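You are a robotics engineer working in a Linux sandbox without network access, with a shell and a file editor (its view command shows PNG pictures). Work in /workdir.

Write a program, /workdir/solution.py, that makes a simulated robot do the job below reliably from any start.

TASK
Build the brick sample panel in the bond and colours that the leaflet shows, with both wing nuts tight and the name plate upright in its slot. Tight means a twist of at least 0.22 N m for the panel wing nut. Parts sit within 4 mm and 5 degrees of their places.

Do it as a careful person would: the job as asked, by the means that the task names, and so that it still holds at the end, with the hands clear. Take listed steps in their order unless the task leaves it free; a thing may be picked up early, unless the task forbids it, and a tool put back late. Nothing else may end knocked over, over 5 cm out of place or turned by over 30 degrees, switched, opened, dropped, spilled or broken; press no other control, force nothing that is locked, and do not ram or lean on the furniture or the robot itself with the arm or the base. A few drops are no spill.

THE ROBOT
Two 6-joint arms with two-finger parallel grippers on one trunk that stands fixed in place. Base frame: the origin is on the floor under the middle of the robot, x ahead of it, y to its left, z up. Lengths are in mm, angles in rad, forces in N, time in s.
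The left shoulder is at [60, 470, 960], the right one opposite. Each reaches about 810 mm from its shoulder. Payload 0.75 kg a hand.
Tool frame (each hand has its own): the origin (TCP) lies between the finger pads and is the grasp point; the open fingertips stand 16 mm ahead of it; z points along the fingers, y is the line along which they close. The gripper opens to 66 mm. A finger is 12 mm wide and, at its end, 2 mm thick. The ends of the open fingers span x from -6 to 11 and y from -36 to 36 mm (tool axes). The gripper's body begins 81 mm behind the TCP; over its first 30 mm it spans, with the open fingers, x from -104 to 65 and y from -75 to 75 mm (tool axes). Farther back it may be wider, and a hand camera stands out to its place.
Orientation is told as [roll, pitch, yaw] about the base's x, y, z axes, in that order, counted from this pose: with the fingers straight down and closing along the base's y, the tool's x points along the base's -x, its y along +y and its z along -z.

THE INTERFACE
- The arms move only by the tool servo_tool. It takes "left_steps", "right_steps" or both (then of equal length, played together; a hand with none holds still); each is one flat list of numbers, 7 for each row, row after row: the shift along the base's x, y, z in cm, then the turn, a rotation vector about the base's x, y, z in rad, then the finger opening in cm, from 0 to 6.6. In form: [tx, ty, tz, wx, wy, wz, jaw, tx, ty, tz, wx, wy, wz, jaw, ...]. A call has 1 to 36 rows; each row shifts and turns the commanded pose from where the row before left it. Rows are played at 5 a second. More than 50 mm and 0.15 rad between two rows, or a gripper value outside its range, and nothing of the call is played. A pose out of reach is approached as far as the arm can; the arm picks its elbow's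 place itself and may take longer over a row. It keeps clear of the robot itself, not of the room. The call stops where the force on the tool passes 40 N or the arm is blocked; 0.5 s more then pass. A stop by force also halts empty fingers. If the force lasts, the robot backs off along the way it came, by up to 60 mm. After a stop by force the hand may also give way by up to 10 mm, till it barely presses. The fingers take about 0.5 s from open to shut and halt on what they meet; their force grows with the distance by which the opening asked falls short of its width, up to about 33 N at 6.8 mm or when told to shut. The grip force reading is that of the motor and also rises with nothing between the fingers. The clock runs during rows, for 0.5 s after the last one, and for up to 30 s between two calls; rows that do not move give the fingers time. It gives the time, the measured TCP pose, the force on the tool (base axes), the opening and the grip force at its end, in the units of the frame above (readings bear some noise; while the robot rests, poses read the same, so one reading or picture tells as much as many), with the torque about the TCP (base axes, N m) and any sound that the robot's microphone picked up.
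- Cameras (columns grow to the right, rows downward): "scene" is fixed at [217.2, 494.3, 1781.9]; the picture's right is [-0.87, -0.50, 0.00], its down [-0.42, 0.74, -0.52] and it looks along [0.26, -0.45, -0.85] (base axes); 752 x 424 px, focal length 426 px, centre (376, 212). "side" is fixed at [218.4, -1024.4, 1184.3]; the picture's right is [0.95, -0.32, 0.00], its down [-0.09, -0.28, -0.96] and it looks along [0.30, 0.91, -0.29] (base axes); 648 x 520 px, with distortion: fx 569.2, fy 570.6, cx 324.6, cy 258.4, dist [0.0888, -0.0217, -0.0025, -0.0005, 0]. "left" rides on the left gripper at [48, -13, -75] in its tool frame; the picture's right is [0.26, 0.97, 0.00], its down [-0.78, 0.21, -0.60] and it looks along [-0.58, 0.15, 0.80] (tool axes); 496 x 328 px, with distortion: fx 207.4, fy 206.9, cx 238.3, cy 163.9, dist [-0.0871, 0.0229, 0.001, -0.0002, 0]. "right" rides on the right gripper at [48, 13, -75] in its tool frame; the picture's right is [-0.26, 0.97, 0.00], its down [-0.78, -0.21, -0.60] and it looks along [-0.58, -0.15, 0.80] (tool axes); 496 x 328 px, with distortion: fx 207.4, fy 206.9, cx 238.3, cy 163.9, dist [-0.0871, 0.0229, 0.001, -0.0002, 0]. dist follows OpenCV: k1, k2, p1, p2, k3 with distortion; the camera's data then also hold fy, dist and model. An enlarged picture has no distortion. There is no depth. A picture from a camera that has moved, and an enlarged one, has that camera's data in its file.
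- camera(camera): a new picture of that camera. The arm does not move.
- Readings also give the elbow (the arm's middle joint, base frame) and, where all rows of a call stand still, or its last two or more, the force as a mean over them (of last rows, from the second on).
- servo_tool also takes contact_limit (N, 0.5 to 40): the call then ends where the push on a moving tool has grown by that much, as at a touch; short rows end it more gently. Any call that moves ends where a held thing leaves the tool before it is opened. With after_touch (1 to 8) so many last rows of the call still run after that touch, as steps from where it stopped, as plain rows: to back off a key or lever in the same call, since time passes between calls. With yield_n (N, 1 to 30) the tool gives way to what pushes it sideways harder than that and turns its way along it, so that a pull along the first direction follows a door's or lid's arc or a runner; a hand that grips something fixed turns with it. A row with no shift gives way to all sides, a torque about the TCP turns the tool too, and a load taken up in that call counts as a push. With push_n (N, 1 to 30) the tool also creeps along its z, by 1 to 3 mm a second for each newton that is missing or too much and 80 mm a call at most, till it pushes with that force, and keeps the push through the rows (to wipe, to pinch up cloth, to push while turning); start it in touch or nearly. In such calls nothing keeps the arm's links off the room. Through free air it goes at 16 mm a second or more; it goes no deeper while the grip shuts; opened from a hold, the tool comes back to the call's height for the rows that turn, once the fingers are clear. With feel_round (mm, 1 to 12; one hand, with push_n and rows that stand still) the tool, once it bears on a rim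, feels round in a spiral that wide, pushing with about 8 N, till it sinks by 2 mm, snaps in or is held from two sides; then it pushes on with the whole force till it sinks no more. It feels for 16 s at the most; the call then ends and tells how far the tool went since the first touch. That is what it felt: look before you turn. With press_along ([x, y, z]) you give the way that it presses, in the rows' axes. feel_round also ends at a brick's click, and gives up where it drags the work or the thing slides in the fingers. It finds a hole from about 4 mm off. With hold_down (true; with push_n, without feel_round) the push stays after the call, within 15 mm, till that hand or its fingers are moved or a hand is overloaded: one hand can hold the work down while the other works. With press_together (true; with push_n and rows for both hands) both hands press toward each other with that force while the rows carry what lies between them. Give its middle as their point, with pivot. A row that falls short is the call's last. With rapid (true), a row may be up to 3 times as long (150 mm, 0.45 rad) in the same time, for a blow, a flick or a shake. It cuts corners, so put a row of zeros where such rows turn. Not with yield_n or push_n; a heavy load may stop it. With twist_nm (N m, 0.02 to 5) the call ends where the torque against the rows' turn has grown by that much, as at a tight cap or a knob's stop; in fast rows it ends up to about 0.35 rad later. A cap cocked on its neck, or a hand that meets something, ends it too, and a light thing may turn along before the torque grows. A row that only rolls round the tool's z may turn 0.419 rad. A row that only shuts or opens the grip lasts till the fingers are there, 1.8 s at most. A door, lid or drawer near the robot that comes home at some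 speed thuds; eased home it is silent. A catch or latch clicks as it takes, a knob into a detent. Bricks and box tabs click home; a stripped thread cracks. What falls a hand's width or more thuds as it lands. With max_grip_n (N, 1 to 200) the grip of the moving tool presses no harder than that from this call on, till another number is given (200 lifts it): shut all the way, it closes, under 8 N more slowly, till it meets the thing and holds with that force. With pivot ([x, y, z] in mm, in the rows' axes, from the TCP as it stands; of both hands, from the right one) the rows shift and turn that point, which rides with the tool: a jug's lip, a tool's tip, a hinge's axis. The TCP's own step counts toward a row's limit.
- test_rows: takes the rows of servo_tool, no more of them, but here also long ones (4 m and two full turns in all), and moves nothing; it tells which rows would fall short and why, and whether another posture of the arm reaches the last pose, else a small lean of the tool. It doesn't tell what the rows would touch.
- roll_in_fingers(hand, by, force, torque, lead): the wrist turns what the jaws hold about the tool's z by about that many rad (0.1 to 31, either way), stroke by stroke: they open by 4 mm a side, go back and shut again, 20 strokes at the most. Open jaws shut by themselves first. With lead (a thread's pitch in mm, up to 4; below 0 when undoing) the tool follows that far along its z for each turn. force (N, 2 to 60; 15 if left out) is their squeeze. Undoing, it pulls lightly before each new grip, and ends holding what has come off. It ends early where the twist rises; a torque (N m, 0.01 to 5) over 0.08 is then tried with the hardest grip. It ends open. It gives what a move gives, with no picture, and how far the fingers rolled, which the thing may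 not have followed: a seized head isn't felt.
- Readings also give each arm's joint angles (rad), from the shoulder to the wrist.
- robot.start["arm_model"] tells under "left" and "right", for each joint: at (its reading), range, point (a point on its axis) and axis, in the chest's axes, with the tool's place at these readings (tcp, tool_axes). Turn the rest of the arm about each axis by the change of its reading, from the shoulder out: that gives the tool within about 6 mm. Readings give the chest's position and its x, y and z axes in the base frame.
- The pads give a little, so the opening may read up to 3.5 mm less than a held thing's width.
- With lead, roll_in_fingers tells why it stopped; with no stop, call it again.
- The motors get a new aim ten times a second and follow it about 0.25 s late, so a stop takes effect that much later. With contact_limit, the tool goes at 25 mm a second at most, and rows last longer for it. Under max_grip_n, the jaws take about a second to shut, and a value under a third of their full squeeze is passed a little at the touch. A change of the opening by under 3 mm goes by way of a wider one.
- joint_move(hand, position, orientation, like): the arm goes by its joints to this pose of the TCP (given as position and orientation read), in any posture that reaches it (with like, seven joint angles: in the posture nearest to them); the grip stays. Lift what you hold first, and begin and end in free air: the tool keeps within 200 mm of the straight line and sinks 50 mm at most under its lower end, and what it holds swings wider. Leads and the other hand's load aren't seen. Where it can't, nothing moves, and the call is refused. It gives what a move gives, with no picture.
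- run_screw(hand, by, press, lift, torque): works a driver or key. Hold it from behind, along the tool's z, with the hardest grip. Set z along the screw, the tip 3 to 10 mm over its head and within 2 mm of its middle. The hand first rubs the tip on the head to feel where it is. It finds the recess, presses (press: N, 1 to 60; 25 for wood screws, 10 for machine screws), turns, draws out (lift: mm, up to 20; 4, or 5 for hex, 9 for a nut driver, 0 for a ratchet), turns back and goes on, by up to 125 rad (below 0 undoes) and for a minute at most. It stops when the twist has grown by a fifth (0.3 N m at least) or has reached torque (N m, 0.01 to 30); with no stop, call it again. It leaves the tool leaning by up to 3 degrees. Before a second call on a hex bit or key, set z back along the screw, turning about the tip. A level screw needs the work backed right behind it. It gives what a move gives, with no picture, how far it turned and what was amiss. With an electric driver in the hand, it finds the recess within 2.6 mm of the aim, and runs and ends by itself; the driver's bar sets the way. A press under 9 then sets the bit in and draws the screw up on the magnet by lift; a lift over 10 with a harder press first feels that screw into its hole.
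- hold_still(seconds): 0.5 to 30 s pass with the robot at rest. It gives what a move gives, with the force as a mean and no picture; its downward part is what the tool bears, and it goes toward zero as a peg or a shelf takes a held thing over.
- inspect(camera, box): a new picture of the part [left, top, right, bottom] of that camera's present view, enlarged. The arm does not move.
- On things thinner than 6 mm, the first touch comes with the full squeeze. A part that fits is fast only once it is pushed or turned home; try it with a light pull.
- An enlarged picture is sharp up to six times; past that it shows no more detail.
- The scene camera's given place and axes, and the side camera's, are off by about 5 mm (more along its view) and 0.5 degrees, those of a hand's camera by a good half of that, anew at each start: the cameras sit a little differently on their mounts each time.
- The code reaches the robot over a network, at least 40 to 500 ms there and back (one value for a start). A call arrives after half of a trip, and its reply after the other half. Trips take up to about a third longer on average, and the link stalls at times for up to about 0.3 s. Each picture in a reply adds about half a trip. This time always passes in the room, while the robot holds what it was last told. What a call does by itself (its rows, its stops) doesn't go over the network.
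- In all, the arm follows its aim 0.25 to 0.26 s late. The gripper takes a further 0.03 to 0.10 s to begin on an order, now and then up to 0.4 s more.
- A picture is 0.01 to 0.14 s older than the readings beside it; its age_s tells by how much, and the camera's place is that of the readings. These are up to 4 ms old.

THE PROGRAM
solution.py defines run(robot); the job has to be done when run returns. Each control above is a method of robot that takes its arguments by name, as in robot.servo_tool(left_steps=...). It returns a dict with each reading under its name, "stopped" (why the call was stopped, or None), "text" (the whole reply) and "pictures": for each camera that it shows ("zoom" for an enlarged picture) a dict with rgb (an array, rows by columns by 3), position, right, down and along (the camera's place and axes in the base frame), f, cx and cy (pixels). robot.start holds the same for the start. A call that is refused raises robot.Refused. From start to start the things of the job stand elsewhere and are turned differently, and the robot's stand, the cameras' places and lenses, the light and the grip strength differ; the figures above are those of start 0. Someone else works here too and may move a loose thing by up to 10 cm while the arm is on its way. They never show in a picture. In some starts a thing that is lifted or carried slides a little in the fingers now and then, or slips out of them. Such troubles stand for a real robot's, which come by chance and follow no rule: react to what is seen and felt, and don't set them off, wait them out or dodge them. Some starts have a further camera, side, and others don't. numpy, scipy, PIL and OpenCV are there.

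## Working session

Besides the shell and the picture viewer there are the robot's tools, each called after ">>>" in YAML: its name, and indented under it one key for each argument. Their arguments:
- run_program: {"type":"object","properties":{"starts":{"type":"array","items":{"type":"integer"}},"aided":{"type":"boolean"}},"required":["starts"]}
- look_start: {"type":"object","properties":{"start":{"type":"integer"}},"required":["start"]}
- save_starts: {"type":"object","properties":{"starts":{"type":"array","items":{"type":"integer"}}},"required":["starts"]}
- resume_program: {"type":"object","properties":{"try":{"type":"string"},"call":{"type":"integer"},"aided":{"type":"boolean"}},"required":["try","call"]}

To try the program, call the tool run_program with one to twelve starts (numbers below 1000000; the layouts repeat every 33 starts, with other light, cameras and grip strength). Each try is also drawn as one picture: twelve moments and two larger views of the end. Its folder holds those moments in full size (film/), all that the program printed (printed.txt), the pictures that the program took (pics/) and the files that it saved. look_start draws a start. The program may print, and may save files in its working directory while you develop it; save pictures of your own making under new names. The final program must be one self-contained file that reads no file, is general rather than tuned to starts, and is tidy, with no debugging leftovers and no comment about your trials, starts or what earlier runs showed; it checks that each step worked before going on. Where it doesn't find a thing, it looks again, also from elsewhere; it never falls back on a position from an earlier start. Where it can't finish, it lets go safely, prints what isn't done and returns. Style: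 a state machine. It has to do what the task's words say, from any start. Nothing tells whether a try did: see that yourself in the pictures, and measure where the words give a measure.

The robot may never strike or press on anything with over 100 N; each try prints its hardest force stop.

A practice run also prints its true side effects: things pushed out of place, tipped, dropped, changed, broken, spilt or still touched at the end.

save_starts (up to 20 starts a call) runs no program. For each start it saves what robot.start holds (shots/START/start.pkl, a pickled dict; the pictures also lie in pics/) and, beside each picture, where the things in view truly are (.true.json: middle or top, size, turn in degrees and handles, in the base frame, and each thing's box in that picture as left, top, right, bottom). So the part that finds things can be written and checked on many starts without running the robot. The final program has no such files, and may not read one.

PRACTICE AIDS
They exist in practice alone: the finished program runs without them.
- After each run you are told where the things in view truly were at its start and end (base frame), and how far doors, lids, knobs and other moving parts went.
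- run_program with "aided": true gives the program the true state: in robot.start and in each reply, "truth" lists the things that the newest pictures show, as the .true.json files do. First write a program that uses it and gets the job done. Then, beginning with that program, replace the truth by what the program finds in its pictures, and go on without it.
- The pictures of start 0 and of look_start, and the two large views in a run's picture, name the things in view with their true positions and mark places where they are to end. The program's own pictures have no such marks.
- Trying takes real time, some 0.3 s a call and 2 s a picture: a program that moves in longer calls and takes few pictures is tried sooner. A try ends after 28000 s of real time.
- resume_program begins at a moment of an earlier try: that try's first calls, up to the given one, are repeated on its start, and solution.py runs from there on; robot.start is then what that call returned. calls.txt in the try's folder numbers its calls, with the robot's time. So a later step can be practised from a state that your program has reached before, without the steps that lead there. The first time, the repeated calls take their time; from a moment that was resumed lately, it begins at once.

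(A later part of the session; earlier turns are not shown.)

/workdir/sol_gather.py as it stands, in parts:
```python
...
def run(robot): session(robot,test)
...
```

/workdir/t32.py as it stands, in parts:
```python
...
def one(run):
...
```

>>> run_program:
  starts: [106,132,133,134,135,136,137,138,140,141,142,143]
  aided: true

```text
start 106: the program ran to its end; ended at 41 s after 20 calls; force stops 0; side effects: none; picture: runs/057_start106/film.png
truly, at the start (base frame, mm): brick slip middle [345.0, 360.0, 768.0], turned -83.0 degrees; brick slip middle [418.0, -414.0, 768.0], turned -98.0 degrees; joint rail middle [360.0, 6.0, 746.0], turned -90.0 degrees; half brick slip middle [541.0, 304.0, 768.0], turned -88.0 degrees; brick slip middle [338.0, -405.0, 768.0], turned -90.0 degrees; half brick slip middle [597.0, 301.0, 768.0], turned -97.0 degrees; joint rail middle [408.0, -3.0, 746.0], turned -90.0 degrees; brick slip middle [486.0, 353.0, 768.0], turned -92.0 degrees; brick slip middle [479.0, -387.0, 768.0], turned -95.0 degrees; joint rail middle [459.0, -22.0, 746.0], turned -90.0 degrees; half brick slip middle [538.0, -315.0, 768.0], turned -89.0 degrees; brick slip middle [437.0, 338.0, 768.0], turned -94.0 degrees; half brick slip middle [582.0, -337.0, 768.0], turned -91.0 degrees; joint rail middle [518.0, 1.0, 746.0], turned -90.0 degrees; name plate middle [640.0, 325.0, 768.0], turned -90.0 degrees; panel wing nut middle [572.0, 452.0, 751.0], turned -102.0 degrees
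truly, at the end (base frame, mm): brick slip middle [345.0, 360.0, 768.0], turned -83.0 degrees; brick slip middle [418.0, -414.0, 768.0], turned -98.0 degrees; joint rail middle [360.0, 6.0, 746.0], turned -90.0 degrees; half brick slip middle [541.0, 304.0, 768.0], turned -88.0 degrees; brick slip middle [338.0, -405.0, 768.0], turned -90.0 degrees; half brick slip middle [597.0, 301.0, 768.0], turned -97.0 degrees; joint rail middle [408.0, -3.0, 746.0], turned -90.0 degrees; brick slip middle [486.0, 353.0, 768.0], turned -92.0 degrees; brick slip middle [479.0, -387.0, 768.0], turned -95.0 degrees; joint rail middle [459.0, -22.0, 746.0], turned -90.0 degrees; half brick slip middle [538.0, -315.0, 768.0], turned -89.0 degrees; brick slip middle [437.0, 338.0, 768.0], turned -94.0 degrees; half brick slip middle [582.0, -337.0, 768.0], turned -91.0 degrees; joint rail middle [518.0, 1.0, 746.0], turned -90.0 degrees; name plate middle [640.0, 325.0, 768.0], turned -90.0 degrees; panel wing nut middle [529.0, -422.0, 751.0], turned -97.0 degrees

start 132: the program ran to its end; ended at 46 s after 20 calls; force stops 0; side effects: none; picture: runs/057_start132/film.png
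truly, at the start (base frame, mm): brick slip middle [410.0, 321.0, 768.0], turned -96.0 degrees; brick slip middle [454.0, -444.0, 768.0], turned -91.0 degrees; joint rail middle [402.0, -55.0, 746.0], turned -94.0 degrees; half brick slip middle [565.0, 264.0, 768.0], turned -80.0 degrees; brick slip middle [391.0, -412.0, 768.0], turned -91.0 degrees; half brick slip middle [745.0, 181.0, 768.0], turned -124.0 degrees; joint rail middle [460.0, -60.0, 746.0], turned -90.0 degrees; brick slip middle [509.0, 304.0, 768.0], turned -94.0 degrees; brick slip middle [508.0, -458.0, 768.0], turned -85.0 degrees; joint rail middle [508.0, -60.0, 746.0], turned -90.0 degrees; half brick slip middle [566.0, -327.0, 768.0], turned -87.0 degrees; brick slip middle [461.0, 323.0, 768.0], turned -93.0 degrees; half brick slip middle [626.0, -386.0, 768.0], turned -85.0 degrees; joint rail middle [568.0, -29.0, 746.0], turned -91.0 degrees; name plate middle [690.0, 275.0, 768.0], turned -90.0 degrees; panel wing nut middle [590.0, -514.0, 751.0], turned -119.0 degrees
truly, at the end (base frame, mm): brick slip middle [410.0, 321.0, 768.0], turned -96.0 degrees; brick slip middle [454.0, -444.0, 768.0], turned -91.0 degrees; joint rail middle [402.0, -55.0, 746.0], turned -94.0 degrees; half brick slip middle [565.0, 264.0, 768.0], turned -80.0 degrees; brick slip middle [391.0, -412.0, 768.0], turned -91.0 degrees; half brick slip middle [745.0, 181.0, 768.0], turned -124.0 degrees; joint rail middle [460.0, -60.0, 746.0], turned -90.0 degrees; brick slip middle [509.0, 304.0, 768.0], turned -94.0 degrees; brick slip middle [508.0, -458.0, 768.0], turned -85.0 degrees; joint rail middle [508.0, -60.0, 746.0], turned -90.0 degrees; half brick slip middle [566.0, -327.0, 768.0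], turned -87.0 degrees; brick slip middle [461.0, 323.0, 768.0], turned -93.0 degrees; half brick slip middle [626.0, -386.0, 768.0], turned -85.0 degrees; joint rail middle [568.0, -29.0, 746.0], turned -91.0 degrees; name plate middle [690.0, 275.0, 768.0], turned -90.0 degrees; panel wing nut middle [590.0, -514.0, 751.0], turned -119.0 degrees

start 133: the program ran to its end; ended at 37 s after 20 calls; force stops 0; side effects: none; picture: runs/057_start133/film.png
truly, at the start (base frame, mm): brick slip middle [394.0, 313.0, 768.0], turned -88.0 degrees; brick slip middle [469.0, -415.0, 768.0], turned -84.0 degrees; joint rail middle [386.0, -41.0, 746.0], turned -88.0 degrees; half brick slip middle [584.0, 260.0, 768.0], turned -79.0 degrees; brick slip middle [399.0, -427.0, 768.0], turned -78.0 degrees; half brick slip middle [657.0, 253.0, 768.0], turned -97.0 degrees; joint rail middle [448.0, -20.0, 746.0], turned -88.0 degrees; brick slip middle [524.0, 291.0, 768.0], turned -90.0 degrees; brick slip middle [527.0, -464.0, 768.0], turned -88.0 degrees; joint rail middle [513.0, -68.0, 746.0], turned -93.0 degrees; half brick slip middle [580.0, -348.0, 768.0], turned -96.0 degrees; brick slip middle [480.0, 347.0, 768.0], turned -89.0 degrees; half brick slip middle [645.0, -385.0, 768.0], turned -97.0 degrees; joint rail middle [583.0, -47.0, 746.0], turned -90.0 degrees; name plate middle [690.0, 275.0, 768.0], turned -90.0 degrees; panel wing nut middle [644.0, -506.0, 751.0], turned -119.0 degrees
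truly, at the end (base frame, mm): brick slip middle [394.0, 313.0, 768.0], turned -88.0 degrees; brick slip middle [469.0, -415.0, 768.0], turned -84.0 degrees; joint rail middle [386.0, -41.0, 746.0], turned -88.0 degrees; half brick slip middle [584.0, 260.0, 768.0], turned -79.0 degrees; brick slip middle [399.0, -427.0, 768.0], turned -78.0 degrees; half brick slip middle [657.0, 253.0, 768.0], turned -97.0 degrees; joint rail middle [448.0, -20.0, 746.0], turned -88.0 degrees; brick slip middle [524.0, 291.0, 768.0], turned -90.0 degrees; brick slip middle [527.0, -464.0, 768.0], turned -88.0 degrees; joint rail middle [513.0, -68.0, 746.0], turned -93.0 degrees; half brick slip middle [580.0, -348.0, 768.0], turned -96.0 degrees; brick slip middle [480.0, 347.0, 768.0], turned -89.0 degrees; half brick slip middle [645.0, -385.0, 768.0], turned -97.0 degrees; joint rail middle [583.0, -47.0, 746.0], turned -90.0 degrees; name plate middle [690.0, 275.0, 768.0], turned -90.0 degrees; panel wing nut middle [644.0, -506.0, 751.0], turned -119.0 degrees

start 134: the program ran to its end; ended at 44 s after 20 calls; force stops 0; side effects: none; picture: runs/057_start134/film.png
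truly, at the start (base frame, mm): brick slip middle [352.0, 398.0, 768.0], turned -87.0 degrees; brick slip middle [416.0, -374.0, 768.0], turned -92.0 degrees; joint rail middle [338.0, 28.0, 746.0], turned -91.0 degrees; half brick slip middle [525.0, 315.0, 768.0], turned -90.0 degrees; brick slip middle [338.0, -399.0, 768.0], turned -90.0 degrees; half brick slip middle [686.0, 216.0, 768.0], turned -94.0 degrees; joint rail middle [419.0, -7.0, 746.0], turned -91.0 degrees; brick slip middle [481.0, 333.0, 768.0], turned -91.0 degrees; brick slip middle [477.0, -387.0, 768.0], turned -93.0 degrees; joint rail middle [464.0, -10.0, 746.0], turned -90.0 degrees; half brick slip middle [538.0, -305.0, 768.0], turned -96.0 degrees; brick slip middle [443.0, 384.0, 768.0], turned -91.0 degrees; half brick slip middle [600.0, -342.0, 768.0], turned -78.0 degrees; joint rail middle [536.0, 22.0, 746.0], turned -88.0 degrees; name plate middle [640.0, 325.0, 768.0], turned -90.0 degrees; panel wing nut middle [608.0, -483.0, 751.0], turned -102.0 degrees
truly, at the end (base frame, mm): brick slip middle [352.0, 398.0, 768.0], turned -87.0 degrees; brick slip middle [416.0, -374.0, 768.0], turned -92.0 degrees; joint rail middle [338.0, 28.0, 746.0], turned -91.0 degrees; half brick slip middle [525.0, 315.0, 768.0], turned -90.0 degrees; brick slip middle [338.0, -399.0, 768.0], turned -90.0 degrees; half brick slip middle [686.0, 216.0, 768.0], turned -94.0 degrees; joint rail middle [419.0, -7.0, 746.0], turned -91.0 degrees; brick slip middle [481.0, 333.0, 768.0], turned -91.0 degrees; brick slip middle [477.0, -387.0, 768.0], turned -93.0 degrees; joint rail middle [464.0, -10.0, 746.0], turned -90.0 degrees; half brick slip middle [538.0, -305.0, 768.0], turned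 -96.0 degrees; brick slip middle [443.0, 384.0, 768.0], turned -91.0 degrees; half brick slip middle [600.0, -342.0, 768.0], turned -78.0 degrees; joint rail middle [536.0, 22.0, 746.0], turned -88.0 degrees; name plate middle [640.0, 325.0, 768.0], turned -90.0 degrees; panel wing nut middle [608.0, -483.0, 751.0], turned -102.0 degrees

start 135: the program ran to its end; ended at 40 s after 20 calls; force stops 0; side effects: none; picture: runs/057_start135/film.png
truly, at the start (base frame, mm): brick slip middle [358.0, 342.0, 768.0], turned -100.0 degrees; brick slip middle [429.0, -369.0, 768.0], turned -87.0 degrees; joint rail middle [332.0, -2.0, 746.0], turned -91.0 degrees; half brick slip middle [539.0, 323.0, 768.0], turned -94.0 degrees; brick slip middle [358.0, -383.0, 768.0], turned -74.0 degrees; half brick slip middle [594.0, 285.0, 768.0], turned -81.0 degrees; joint rail middle [397.0, -25.0, 746.0], turned -86.0 degrees; brick slip middle [478.0, 340.0, 768.0], turned -87.0 degrees; brick slip middle [477.0, -398.0, 768.0], turned -93.0 degrees; joint rail middle [470.0, -11.0, 746.0], turned -91.0 degrees; half brick slip middle [528.0, -339.0, 768.0], turned -85.0 degrees; brick slip middle [421.0, 363.0, 768.0], turned -94.0 degrees; half brick slip middle [578.0, -340.0, 768.0], turned -79.0 degrees; joint rail middle [542.0, 14.0, 746.0], turned -89.0 degrees; name plate middle [640.0, 325.0, 768.0], turned -90.0 degrees; panel wing nut middle [575.0, -474.0, 751.0], turned -126.0 degrees
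truly, at the end (base frame, mm): brick slip middle [358.0, 342.0, 768.0], turned -100.0 degrees; brick slip middle [429.0, -369.0, 768.0], turned -87.0 degrees; joint rail middle [332.0, -2.0, 746.0], turned -91.0 degrees; half brick slip middle [539.0, 323.0, 768.0], turned -94.0 degrees; brick slip middle [358.0, -383.0, 768.0], turned -74.0 degrees; half brick slip middle [594.0, 285.0, 768.0], turned -81.0 degrees; joint rail middle [397.0, -25.0, 746.0], turned -86.0 degrees; brick slip middle [478.0, 340.0, 768.0], turned -87.0 degrees; brick slip middle [477.0, -398.0, 768.0], turned -93.0 degrees; joint rail middle [470.0, -11.0, 746.0], turned -91.0 degrees; half brick slip middle [528.0, -339.0, 768.0], turned -85.0 degrees; brick slip middle [421.0, 363.0, 768.0], turned -94.0 degrees; half brick slip middle [578.0, -340.0, 768.0], turned -79.0 degrees; joint rail middle [542.0, 14.0, 746.0], turned -89.0 degrees; name plate middle [640.0, 325.0, 768.0], turned -90.0 degrees; panel wing nut middle [575.0, -474.0, 751.0], turned -126.0 degrees

start 136: the program ran to its end; ended at 37 s after 20 calls; force stops 0; side effects: none; picture: runs/057_start136/film.png
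truly, at the start (base frame, mm): brick slip middle [420.0, 295.0, 768.0], turned -89.0 degrees; brick slip middle [467.0, -445.0, 768.0], turned -96.0 degrees; joint rail middle [398.0, -52.0, 746.0], turned -89.0 degrees; half brick slip middle [591.0, 249.0, 768.0], turned -86.0 degrees; brick slip middle [397.0, -408.0, 768.0], turned -89.0 degrees; half brick slip middle [754.0, 235.0, 768.0], turned -68.0 degrees; joint rail middle [454.0, -89.0, 746.0], turned -91.0 degrees; brick slip middle [508.0, 342.0, 768.0], turned -90.0 degrees; brick slip middle [520.0, -415.0, 768.0], turned -90.0 degrees; joint rail middle [516.0, -40.0, 746.0], turned -92.0 degrees; half brick slip middle [581.0, -385.0, 768.0], turned -92.0 degrees; brick slip middle [467.0, 327.0, 768.0], turned -90.0 degrees; half brick slip middle [650.0, -396.0, 768.0], turned -103.0 degrees; joint rail middle [588.0, -92.0, 746.0], turned -91.0 degrees; name plate middle [690.0, 275.0, 768.0], turned -90.0 degrees; panel wing nut middle [654.0, -494.0, 751.0], turned -116.0 degrees
truly, at the end (base frame, mm): brick slip middle [420.0, 295.0, 768.0], turned -89.0 degrees; brick slip middle [467.0, -445.0, 768.0], turned -96.0 degrees; joint rail middle [398.0, -52.0, 746.0], turned -89.0 degrees; half brick slip middle [591.0, 249.0, 768.0], turned -86.0 degrees; brick slip middle [397.0, -408.0, 768.0], turned -89.0 degrees; half brick slip middle [754.0, 235.0, 768.0], turned -68.0 degrees; joint rail middle [454.0, -89.0, 746.0], turned -91.0 degrees; brick slip middle [508.0, 342.0, 768.0], turned -90.0 degrees; brick slip middle [520.0, -415.0, 768.0], turned -90.0 degrees; joint rail middle [516.0, -40.0, 746.0], turned -92.0 degrees; half brick slip middle [581.0, -385.0, 768.0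], turned -92.0 degrees; brick slip middle [467.0, 327.0, 768.0], turned -90.0 degrees; half brick slip middle [650.0, -396.0, 768.0], turned -103.0 degrees; joint rail middle [588.0, -92.0, 746.0], turned -91.0 degrees; name plate middle [690.0, 275.0, 768.0], turned -90.0 degrees; panel wing nut middle [654.0, -494.0, 751.0], turned -116.0 degrees

start 137: the program ran to its end; ended at 43 s after 20 calls; force stops 0; side effects: none; picture: runs/057_start137/film.png
truly, at the start (base frame, mm): brick slip middle [353.0, 342.0, 768.0], turned -83.0 degrees; brick slip middle [432.0, -385.0, 768.0], turned -91.0 degrees; joint rail middle [350.0, 1.0, 746.0], turned -88.0 degrees; half brick slip middle [537.0, 303.0, 768.0], turned -92.0 degrees; brick slip middle [358.0, -388.0, 768.0], turned -81.0 degrees; half brick slip middle [594.0, 298.0, 768.0], turned -83.0 degrees; joint rail middle [412.0, 14.0, 746.0], turned -89.0 degrees; brick slip middle [470.0, 344.0, 768.0], turned -93.0 degrees; brick slip middle [473.0, -402.0, 768.0], turned -92.0 degrees; joint rail middle [466.0, -32.0, 746.0], turned -91.0 degrees; half brick slip middle [539.0, -317.0, 768.0], turned -92.0 degrees; brick slip middle [410.0, 390.0, 768.0], turned -88.0 degrees; half brick slip middle [597.0, -332.0, 768.0], turned -105.0 degrees; joint rail middle [528.0, -23.0, 746.0], turned -93.0 degrees; name plate middle [640.0, 325.0, 768.0], turned -90.0 degrees; panel wing nut middle [547.0, -470.0, 751.0], turned -108.0 degrees
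truly, at the end (base frame, mm): brick slip middle [353.0, 342.0, 768.0], turned -83.0 degrees; brick slip middle [432.0, -385.0, 768.0], turned -91.0 degrees; joint rail middle [350.0, 1.0, 746.0], turned -88.0 degrees; half brick slip middle [537.0, 303.0, 768.0], turned -92.0 degrees; brick slip middle [358.0, -388.0, 768.0], turned -81.0 degrees; half brick slip middle [594.0, 298.0, 768.0], turned -83.0 degrees; joint rail middle [412.0, 14.0, 746.0], turned -89.0 degrees; brick slip middle [470.0, 344.0, 768.0], turned -93.0 degrees; brick slip middle [473.0, -402.0, 768.0], turned -92.0 degrees; joint rail middle [466.0, -32.0, 746.0], turned -91.0 degrees; half brick slip middle [539.0, -317.0, 768.0], turned -92.0 degrees; brick slip middle [410.0, 390.0, 768.0], turned -88.0 degrees; half brick slip middle [597.0, -332.0, 768.0], turned -105.0 degrees; joint rail middle [528.0, -23.0, 746.0], turned -93.0 degrees; name plate middle [640.0, 325.0, 768.0], turned -90.0 degrees; panel wing nut middle [547.0, -470.0, 751.0], turned -108.0 degrees

start 138: the program ran to its end; ended at 36 s after 18 calls; force stops 0; side effects: none; picture: runs/057_start138/film.png
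truly, at the start (base frame, mm): brick slip middle [354.0, 350.0, 768.0], turned -92.0 degrees; brick slip middle [415.0, -368.0, 768.0], turned -89.0 degrees; joint rail middle [347.0, -78.0, 746.0], turned -87.0 degrees; half brick slip middle [541.0, 322.0, 768.0], turned -91.0 degrees; brick slip middle [364.0, -420.0, 768.0], turned -90.0 degrees; half brick slip middle [684.0, 206.0, 768.0], turned -75.0 degrees; joint rail middle [413.0, -14.0, 746.0], turned -91.0 degrees; brick slip middle [484.0, 402.0, 768.0], turned -89.0 degrees; brick slip middle [472.0, -391.0, 768.0], turned -91.0 degrees; joint rail middle [464.0, 5.0, 746.0], turned -89.0 degrees; half brick slip middle [518.0, -340.0, 768.0], turned -96.0 degrees; brick slip middle [439.0, 397.0, 768.0], turned -93.0 degrees; half brick slip middle [570.0, -308.0, 768.0], turned -82.0 degrees; joint rail middle [512.0, -42.0, 746.0], turned -90.0 degrees; name plate middle [640.0, 325.0, 768.0], turned -90.0 degrees; panel wing nut middle [523.0, -464.0, 751.0], turned -116.0 degrees
truly, at the end (base frame, mm): brick slip middle [354.0, 350.0, 768.0], turned -92.0 degrees; brick slip middle [415.0, -368.0, 768.0], turned -89.0 degrees; joint rail middle [347.0, -78.0, 746.0], turned -87.0 degrees; half brick slip middle [541.0, 322.0, 768.0], turned -91.0 degrees; brick slip middle [364.0, -420.0, 768.0], turned -90.0 degrees; half brick slip middle [684.0, 206.0, 768.0], turned -75.0 degrees; joint rail middle [413.0, -14.0, 746.0], turned -91.0 degrees; brick slip middle [484.0, 402.0, 768.0], turned -89.0 degrees; brick slip middle [472.0, -391.0, 768.0], turned -91.0 degrees; joint rail middle [464.0, 5.0, 746.0], turned -89.0 degrees; half brick slip middle [518.0, -340.0, 768.0], turned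 -96.0 degrees; brick slip middle [439.0, 397.0, 768.0], turned -93.0 degrees; half brick slip middle [570.0, -308.0, 768.0], turned -82.0 degrees; joint rail middle [512.0, -42.0, 746.0], turned -90.0 degrees; name plate middle [640.0, 325.0, 768.0], turned -90.0 degrees; panel wing nut middle [523.0, -464.0, 751.0], turned -116.0 degrees

start 140: the program ran to its end; ended at 41 s after 18 calls; force stops 0; side effects: none; picture: runs/057_start140/film.png
truly, at the start (base frame, mm): brick slip middle [359.0, 383.0, 768.0], turned -82.0 degrees; brick slip middle [407.0, -360.0, 768.0], turned -89.0 degrees; joint rail middle [344.0, 14.0, 746.0], turned -91.0 degrees; half brick slip middle [521.0, 305.0, 768.0], turned -90.0 degrees; brick slip middle [359.0, -379.0, 768.0], turned -93.0 degrees; half brick slip middle [711.0, 185.0, 768.0], turned -96.0 degrees; joint rail middle [404.0, -5.0, 746.0], turned -88.0 degrees; brick slip middle [478.0, 353.0, 768.0], turned -93.0 degrees; brick slip middle [458.0, -357.0, 768.0], turned -87.0 degrees; joint rail middle [462.0, 1.0, 746.0], turned -91.0 degrees; half brick slip middle [503.0, -320.0, 768.0], turned -88.0 degrees; brick slip middle [413.0, 341.0, 768.0], turned -92.0 degrees; half brick slip middle [601.0, -327.0, 768.0], turned -100.0 degrees; joint rail middle [513.0, -5.0, 746.0], turned -89.0 degrees; name plate middle [640.0, 325.0, 768.0], turned -90.0 degrees; panel wing nut middle [586.0, -452.0, 751.0], turned -51.0 degrees
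truly, at the end (base frame, mm): brick slip middle [359.0, 383.0, 768.0], turned -82.0 degrees; brick slip middle [407.0, -360.0, 768.0], turned -89.0 degrees; joint rail middle [344.0, 14.0, 746.0], turned -91.0 degrees; half brick slip middle [521.0, 305.0, 768.0], turned -90.0 degrees; brick slip middle [359.0, -379.0, 768.0], turned -93.0 degrees; half brick slip middle [711.0, 185.0, 768.0], turned -96.0 degrees; joint rail middle [404.0, -5.0, 746.0], turned -88.0 degrees; brick slip middle [478.0, 353.0, 768.0], turned -93.0 degrees; brick slip middle [458.0, -357.0, 768.0], turned -87.0 degrees; joint rail middle [462.0, 1.0, 746.0], turned -91.0 degrees; half brick slip middle [503.0, -320.0, 768.0], turned -88.0 degrees; brick slip middle [413.0, 341.0, 768.0], turned -92.0 degrees; half brick slip middle [601.0, -327.0, 768.0], turned -100.0 degrees; joint rail middle [513.0, -5.0, 746.0], turned -89.0 degrees; name plate middle [640.0, 325.0, 768.0], turned -90.0 degrees; panel wing nut middle [586.0, -452.0, 751.0], turned -51.0 degrees

start 141: the program ran to its end; ended at 38 s after 20 calls; force stops 0; side effects: none; picture: runs/057_start141/film.png
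truly, at the start (base frame, mm): brick slip middle [366.0, 401.0, 768.0], turned -87.0 degrees; brick slip middle [419.0, -396.0, 768.0], turned -82.0 degrees; joint rail middle [351.0, 47.0, 746.0], turned -91.0 degrees; half brick slip middle [525.0, 315.0, 768.0], turned -90.0 degrees; brick slip middle [330.0, -381.0, 768.0], turned -89.0 degrees; half brick slip middle [602.0, 290.0, 768.0], turned -93.0 degrees; joint rail middle [411.0, -13.0, 746.0], turned -89.0 degrees; brick slip middle [487.0, 338.0, 768.0], turned -91.0 degrees; brick slip middle [472.0, -361.0, 768.0], turned -90.0 degrees; joint rail middle [468.0, -7.0, 746.0], turned -89.0 degrees; half brick slip middle [534.0, -333.0, 768.0], turned -88.0 degrees; brick slip middle [436.0, 379.0, 768.0], turned -82.0 degrees; half brick slip middle [585.0, -340.0, 768.0], turned -95.0 degrees; joint rail middle [542.0, 13.0, 746.0], turned -91.0 degrees; name plate middle [640.0, 325.0, 768.0], turned -90.0 degrees; panel wing nut middle [614.0, -434.0, 751.0], turned -105.0 degrees
truly, at the end (base frame, mm): brick slip middle [366.0, 401.0, 768.0], turned -87.0 degrees; brick slip middle [419.0, -396.0, 768.0], turned -82.0 degrees; joint rail middle [351.0, 47.0, 746.0], turned -91.0 degrees; half brick slip middle [525.0, 315.0, 768.0], turned -90.0 degrees; brick slip middle [330.0, -381.0, 768.0], turned -89.0 degrees; half brick slip middle [602.0, 290.0, 768.0], turned -93.0 degrees; joint rail middle [411.0, -13.0, 746.0], turned -89.0 degrees; brick slip middle [487.0, 338.0, 768.0], turned -91.0 degrees; brick slip middle [472.0, -361.0, 768.0], turned -90.0 degrees; joint rail middle [468.0, -7.0, 746.0], turned -89.0 degrees; half brick slip middle [534.0, -333.0, 768.0], turned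 -88.0 degrees; brick slip middle [436.0, 379.0, 768.0], turned -82.0 degrees; half brick slip middle [585.0, -340.0, 768.0], turned -95.0 degrees; joint rail middle [542.0, 13.0, 746.0], turned -91.0 degrees; name plate middle [640.0, 325.0, 768.0], turned -90.0 degrees; panel wing nut middle [614.0, -434.0, 751.0], turned -105.0 degrees

start 142: the program ran to its end; ended at 38 s after 20 calls; force stops 0; side effects: none; picture: runs/057_start142/film.png
truly, at the start (base frame, mm): brick slip middle [359.0, 338.0, 768.0], turned -83.0 degrees; brick slip middle [424.0, -367.0, 768.0], turned -89.0 degrees; joint rail middle [338.0, -5.0, 746.0], turned -91.0 degrees; half brick slip middle [523.0, 316.0, 768.0], turned -96.0 degrees; brick slip middle [352.0, -373.0, 768.0], turned -91.0 degrees; half brick slip middle [719.0, 249.0, 768.0], turned -101.0 degrees; joint rail middle [397.0, -15.0, 746.0], turned -90.0 degrees; brick slip middle [478.0, 369.0, 768.0], turned -91.0 degrees; brick slip middle [470.0, -394.0, 768.0], turned -91.0 degrees; joint rail middle [465.0, 1.0, 746.0], turned -93.0 degrees; half brick slip middle [518.0, -325.0, 768.0], turned -96.0 degrees; brick slip middle [426.0, 369.0, 768.0], turned -88.0 degrees; half brick slip middle [608.0, -352.0, 768.0], turned -105.0 degrees; joint rail middle [521.0, -17.0, 746.0], turned -89.0 degrees; name plate middle [640.0, 325.0, 768.0], turned -90.0 degrees; panel wing nut middle [626.0, -446.0, 751.0], turned -96.0 degrees
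truly, at the end (base frame, mm): brick slip middle [359.0, 338.0, 768.0], turned -83.0 degrees; brick slip middle [424.0, -367.0, 768.0], turned -89.0 degrees; joint rail middle [338.0, -5.0, 746.0], turned -91.0 degrees; half brick slip middle [523.0, 316.0, 768.0], turned -96.0 degrees; brick slip middle [352.0, -373.0, 768.0], turned -91.0 degrees; half brick slip middle [719.0, 249.0, 768.0], turned -101.0 degrees; joint rail middle [397.0, -15.0, 746.0], turned -90.0 degrees; brick slip middle [478.0, 369.0, 768.0], turned -91.0 degrees; brick slip middle [470.0, -394.0, 768.0], turned -91.0 degrees; joint rail middle [465.0, 1.0, 746.0], turned -93.0 degrees; half brick slip middle [518.0, -325.0, 768.0], turned -96.0 degrees; brick slip middle [426.0, 369.0, 768.0], turned -88.0 degrees; half brick slip middle [608.0, -352.0, 768.0], turned -105.0 degrees; joint rail middle [521.0, -17.0, 746.0], turned -89.0 degrees; name plate middle [640.0, 325.0, 768.0], turned -90.0 degrees; panel wing nut middle [626.0, -446.0, 751.0], turned -96.0 degrees

start 143: the program ran to its end; ended at 36 s after 20 calls; force stops 0; side effects: none; picture: runs/057_start143/film.png
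truly, at the start (base frame, mm): brick slip middle [334.0, 334.0, 768.0], turned -94.0 degrees; brick slip middle [423.0, -355.0, 768.0], turned -93.0 degrees; joint rail middle [348.0, -9.0, 746.0], turned -85.0 degrees; half brick slip middle [521.0, 324.0, 768.0], turned -89.0 degrees; brick slip middle [343.0, -398.0, 768.0], turned -82.0 degrees; half brick slip middle [686.0, 293.0, 768.0], turned -75.0 degrees; joint rail middle [421.0, 0.0, 746.0], turned -90.0 degrees; brick slip middle [472.0, 369.0, 768.0], turned -94.0 degrees; brick slip middle [470.0, -372.0, 768.0], turned -94.0 degrees; joint rail middle [464.0, -10.0, 746.0], turned -90.0 degrees; half brick slip middle [531.0, -336.0, 768.0], turned -95.0 degrees; brick slip middle [411.0, 384.0, 768.0], turned -83.0 degrees; half brick slip middle [584.0, -328.0, 768.0], turned -79.0 degrees; joint rail middle [525.0, -33.0, 746.0], turned -88.0 degrees; name plate middle [640.0, 325.0, 768.0], turned -90.0 degrees; panel wing nut middle [579.0, -468.0, 751.0], turned -95.0 degrees
truly, at the end (base frame, mm): brick slip middle [334.0, 334.0, 768.0], turned -94.0 degrees; brick slip middle [423.0, -355.0, 768.0], turned -93.0 degrees; joint rail middle [348.0, -9.0, 746.0], turned -85.0 degrees; half brick slip middle [521.0, 324.0, 768.0], turned -89.0 degrees; brick slip middle [343.0, -398.0, 768.0], turned -82.0 degrees; half brick slip middle [686.0, 293.0, 768.0], turned -75.0 degrees; joint rail middle [421.0, 0.0, 746.0], turned -90.0 degrees; brick slip middle [472.0, 369.0, 768.0], turned -94.0 degrees; brick slip middle [470.0, -372.0, 768.0], turned -94.0 degrees; joint rail middle [464.0, -10.0, 746.0], turned -90.0 degrees; half brick slip middle [531.0, -336.0, 768.0], turned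 -95.0 degrees; brick slip middle [411.0, 384.0, 768.0], turned -83.0 degrees; half brick slip middle [584.0, -328.0, 768.0], turned -79.0 degrees; joint rail middle [525.0, -33.0, 746.0], turned -88.0 degrees; name plate middle [640.0, 325.0, 768.0], turned -90.0 degrees; panel wing nut middle [579.0, -468.0, 751.0], turned -95.0 degrees
```

```bash
cd /workdir && cat > t38.py <<'E'
import cProfile,pstats,sys
from t32 import *
cProfile.run('r=one(sys.argv[1])','p.prof'); print(' | '.join(r[1]).replace('| --','\n--'))
pstats.Stats('p.prof').sort_stats('cumtime').print_stats(22)
E
python3 t38.py 057_start134 | cut -c1-700 | grep -v "^$"; cat src/10_geometry.py | head -40; cat ed.py
```

```text
-- 2 scene | found base [615 -10 740] -0.01 88.0 | found leaflet [649 -298 740] -0.97 28.7 | found rail [531 23 740] 1.3 31.6 | found rail [332 30 740] -1.3 28.3 | found rail [458 -9 740] -0.14 26.6 | found rail [413 -6 740] -0.74 29.4 | found full brown [469 -389 740] -2.7 22.1 | found full brown [348 402 740] 3.2 19.5 | found full brown [409 -376 740] -1.6 18.7 | found full red [439 388 740] -0.81 18.5 | found full buff [331 -400 740] 0.1 15.5 | found full brown [477 336 740] -0.74 12.4 | found half red [681 217 740] -4.4 12.3 | found half red [521 317 740] -0.16 9.0 | found half buff [531 -306 740] -6.3 9.4 | found half buff [593 -344 740] 11.8 9.4 | found plate [635 326 740] 0.1 10.2 | f
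-- 3 left 
-- 4 left 
-- 5 right | doubtful ('half buff', '0.26', 'buff') 
-- 6 right 
-- 7 right 
-- 8 left | missing {} 20s
Tue Dec 22 12:45:47 2026    p.prof
         8168067 function calls (8091240 primitive calls) in 20.202 seconds
   Ordered by: cumulative time
   List reduced from 549 to 22 due to restriction <22>
   ncalls  tottime  percall  cumtime  percall filename:lineno(function)
        1    0.000    0.000   20.203   20.203 {built-in method builtins.exec}
        1    0.000    0.000   20.203   20.203 <string>:1(<module>)
        1    0.001    0.001   20.203   20.203 /workdir/t32.py:5(one)
        7    0.000    0.000   20.126    2.875 /workdir/src/62_survey.py:77(review)
        2    0.004    0.002   17.280    8.640 /workdir/src/62_survey.py:23(spot)
        8    0.389    0.049    8.985    1.123 /workdir/src/35_search.py:28(candidates)
6415/1938    0.004    0.000    6.883    0.004 {built-in method builtins.max}
     1048    0.015    0.000    6.836    0.007 /workdir/src/62_survey.py:29(rate)
     1420    0.041    0.000    5.784    0.004 /workdir/src/30_vision.py:137(agreement)
     5190    0.632    0.000    5.382    0.001 /workdir/src/30_vision.py:69(__init__)
     6719    2.146    0.000    5.301    0.001 /workdir/src/30_vision.py:31(cast)
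     1705    2.620    0.002    4.557    0.003 /workdir/src/35_search.py:16(evidence)
   364882    3.950    0.000    3.950    0.000 {method 'reduce' of 'numpy.ufunc' objects}
      408    0.002    0.000    3.839    0.009 /workdir/src/62_survey.py:43(<genexpr>)
     3720    0.168    0.000    3.199    0.001 /workdir/src/35_search.py:19(template)
       72    0.000    0.000    3.072    0.043 /workdir/src/62_survey.py:51(resize)
       63    0.000    0.000    3.050    0.048 /workdir/src/62_survey.py:59(<genexpr>)
      882    0.004    0.000    3.040    0.003 /workdir/src/62_survey.py:56(rate)
      776    0.106    0.000    2.786    0.004 /workdir/src/35_search.py:44(hue_of)
       24    0.180    0.007    1.621    0.068 /workdir/src/35_search.py:9(edges)
     1427    0.327    0.000    1.592    0.001 /workdir/src/30_vision.py:126(fit)
     1427    0.346    0.000    1.577    0.001 /workdir/src/30_vision.py:92(steps)
# Geometry and the arms' kinematics
DEG=np.pi/180
EX,EY,EZ=np.eye(3)
SIDE={'left':1,'right':-1}
DOWN=np.diag([-1.,1.,-1.])
FLANGE=np.array([[0.,0.,1.],[0.,1.,0.],[-1.,0.,0.]])
UPPER_ARM,UPPER_ARM_SKEW,FOREARM,WRIST_TO_TCP=np.hypot(60,300),np.arctan2(60,300),300.,200.
JOINT_LOW={1:np.array([-3.,-1.75,0.5,-2.95,0.17,-2.95]),-1:np.array([-3.,-1.75,0.5,-2.95,-1.75,-2.95])}
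JOINT_HIGH={1:np.array([3.,1.19,3.,2.95,2.1,2.95]),-1:np.array([3.,1.19,3.,2.95,-0.17,2.95])}

def rx(a):
    c,s=math.cos(a),math.sin(a); return np.array([[1.,0,0],[0,c,-s],[0,s,c]])
def ry(a):
    c,s=math.cos(a),math.sin(a); return np.array([[c,0,s],[0,1,0],[-s,0,c]])
def rz(a):
    c,s=math.cos(a),math.sin(a); return np.array([[c,-s,0],[s,c,0],[0,0,1]])
def rotation(vector): return cv2.Rodrigues(np.array(vector,float))[0]
def rotation_vector(R): return Rotation.from_matrix(R).as_rotvec()
def norm(v,axis=-1): return np.linalg.norm(v,axis=axis)
def unit(v): return np.asarray(v,float)/(norm(v)[...,None]+1e-12)
def wrap(angle,period=2*np.pi): return (angle+period/2)%period-period/2
def frame(R=np.eye(3),p=(0,0,0)):
    T=np.eye(4); T[:3,:3]=R; T[:3,3]=p; return T
def place(x,y,z,yaw=0.): return frame(rz(yaw),(x,y,z))
def inverse(T): return frame(T[:3,:3].T,-T[:3,:3].T@T[:3,3])
def apply(T,points): return np.asarray(points,float)@T[:3,:3].T+T[:3,3]
def shifted(T,shift): return frame(T[:3,:3],T[:3,3]+shift)
def turned(T,R,centre): return frame(R@T[:3,:3],R@(T[:3,3]-centre)+centre)
def yaw_of(T): return np.arctan2(-T[0,1],T[1,1])
def axes(z,y):
    """The rotation with this z axis and with its y axis nearest to y."""
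    z=unit(z); y=unit(y-z*np.dot(y,z)); return np.column_stack([np.cross(y,z),y,z])
def difference(A,B):
    """The shift and the turn that lead from pose A to pose B, in base axes."""
    return np.r_[B[:3,3]-A[:3,3],rotation_vector(B[:3,:3]@A[:3,:3].T)]
def between(A,B,step,turn):
    """Even steps from pose A to pose B."""
    d=difference(A,B); count=int(max(1,np.ceil(norm(d[:3])/step),np.ceil(norm(d[3:])/turn)))
    return [frame(rotation(d[3:]*t)@A[:3,:3],A[:3,3]+d[:3]*t) for t in np.arange(1,count+1)/count]
def adjoint(T):
def sub(name,old,new,count=1):
    import glob
    p=glob.glob(f'/workdir/src/{name}*')[0]; s=open(p).read()
    assert s.count(old)>=1,(name,old)
    assert count!=1 or s.count(old)==1,('many',name,old)
    open(p,'w').write(s.replace(old,new))
def cut(name,start,end,new):
    import glob
    p=glob.glob(f'/workdir/src/{name}*')[0]; s=open(p).read(); a=s.index(start); b=s.index(end,a) if end else len(s)
    open(p,'w').write(s[:a]+new+s[b:])
```

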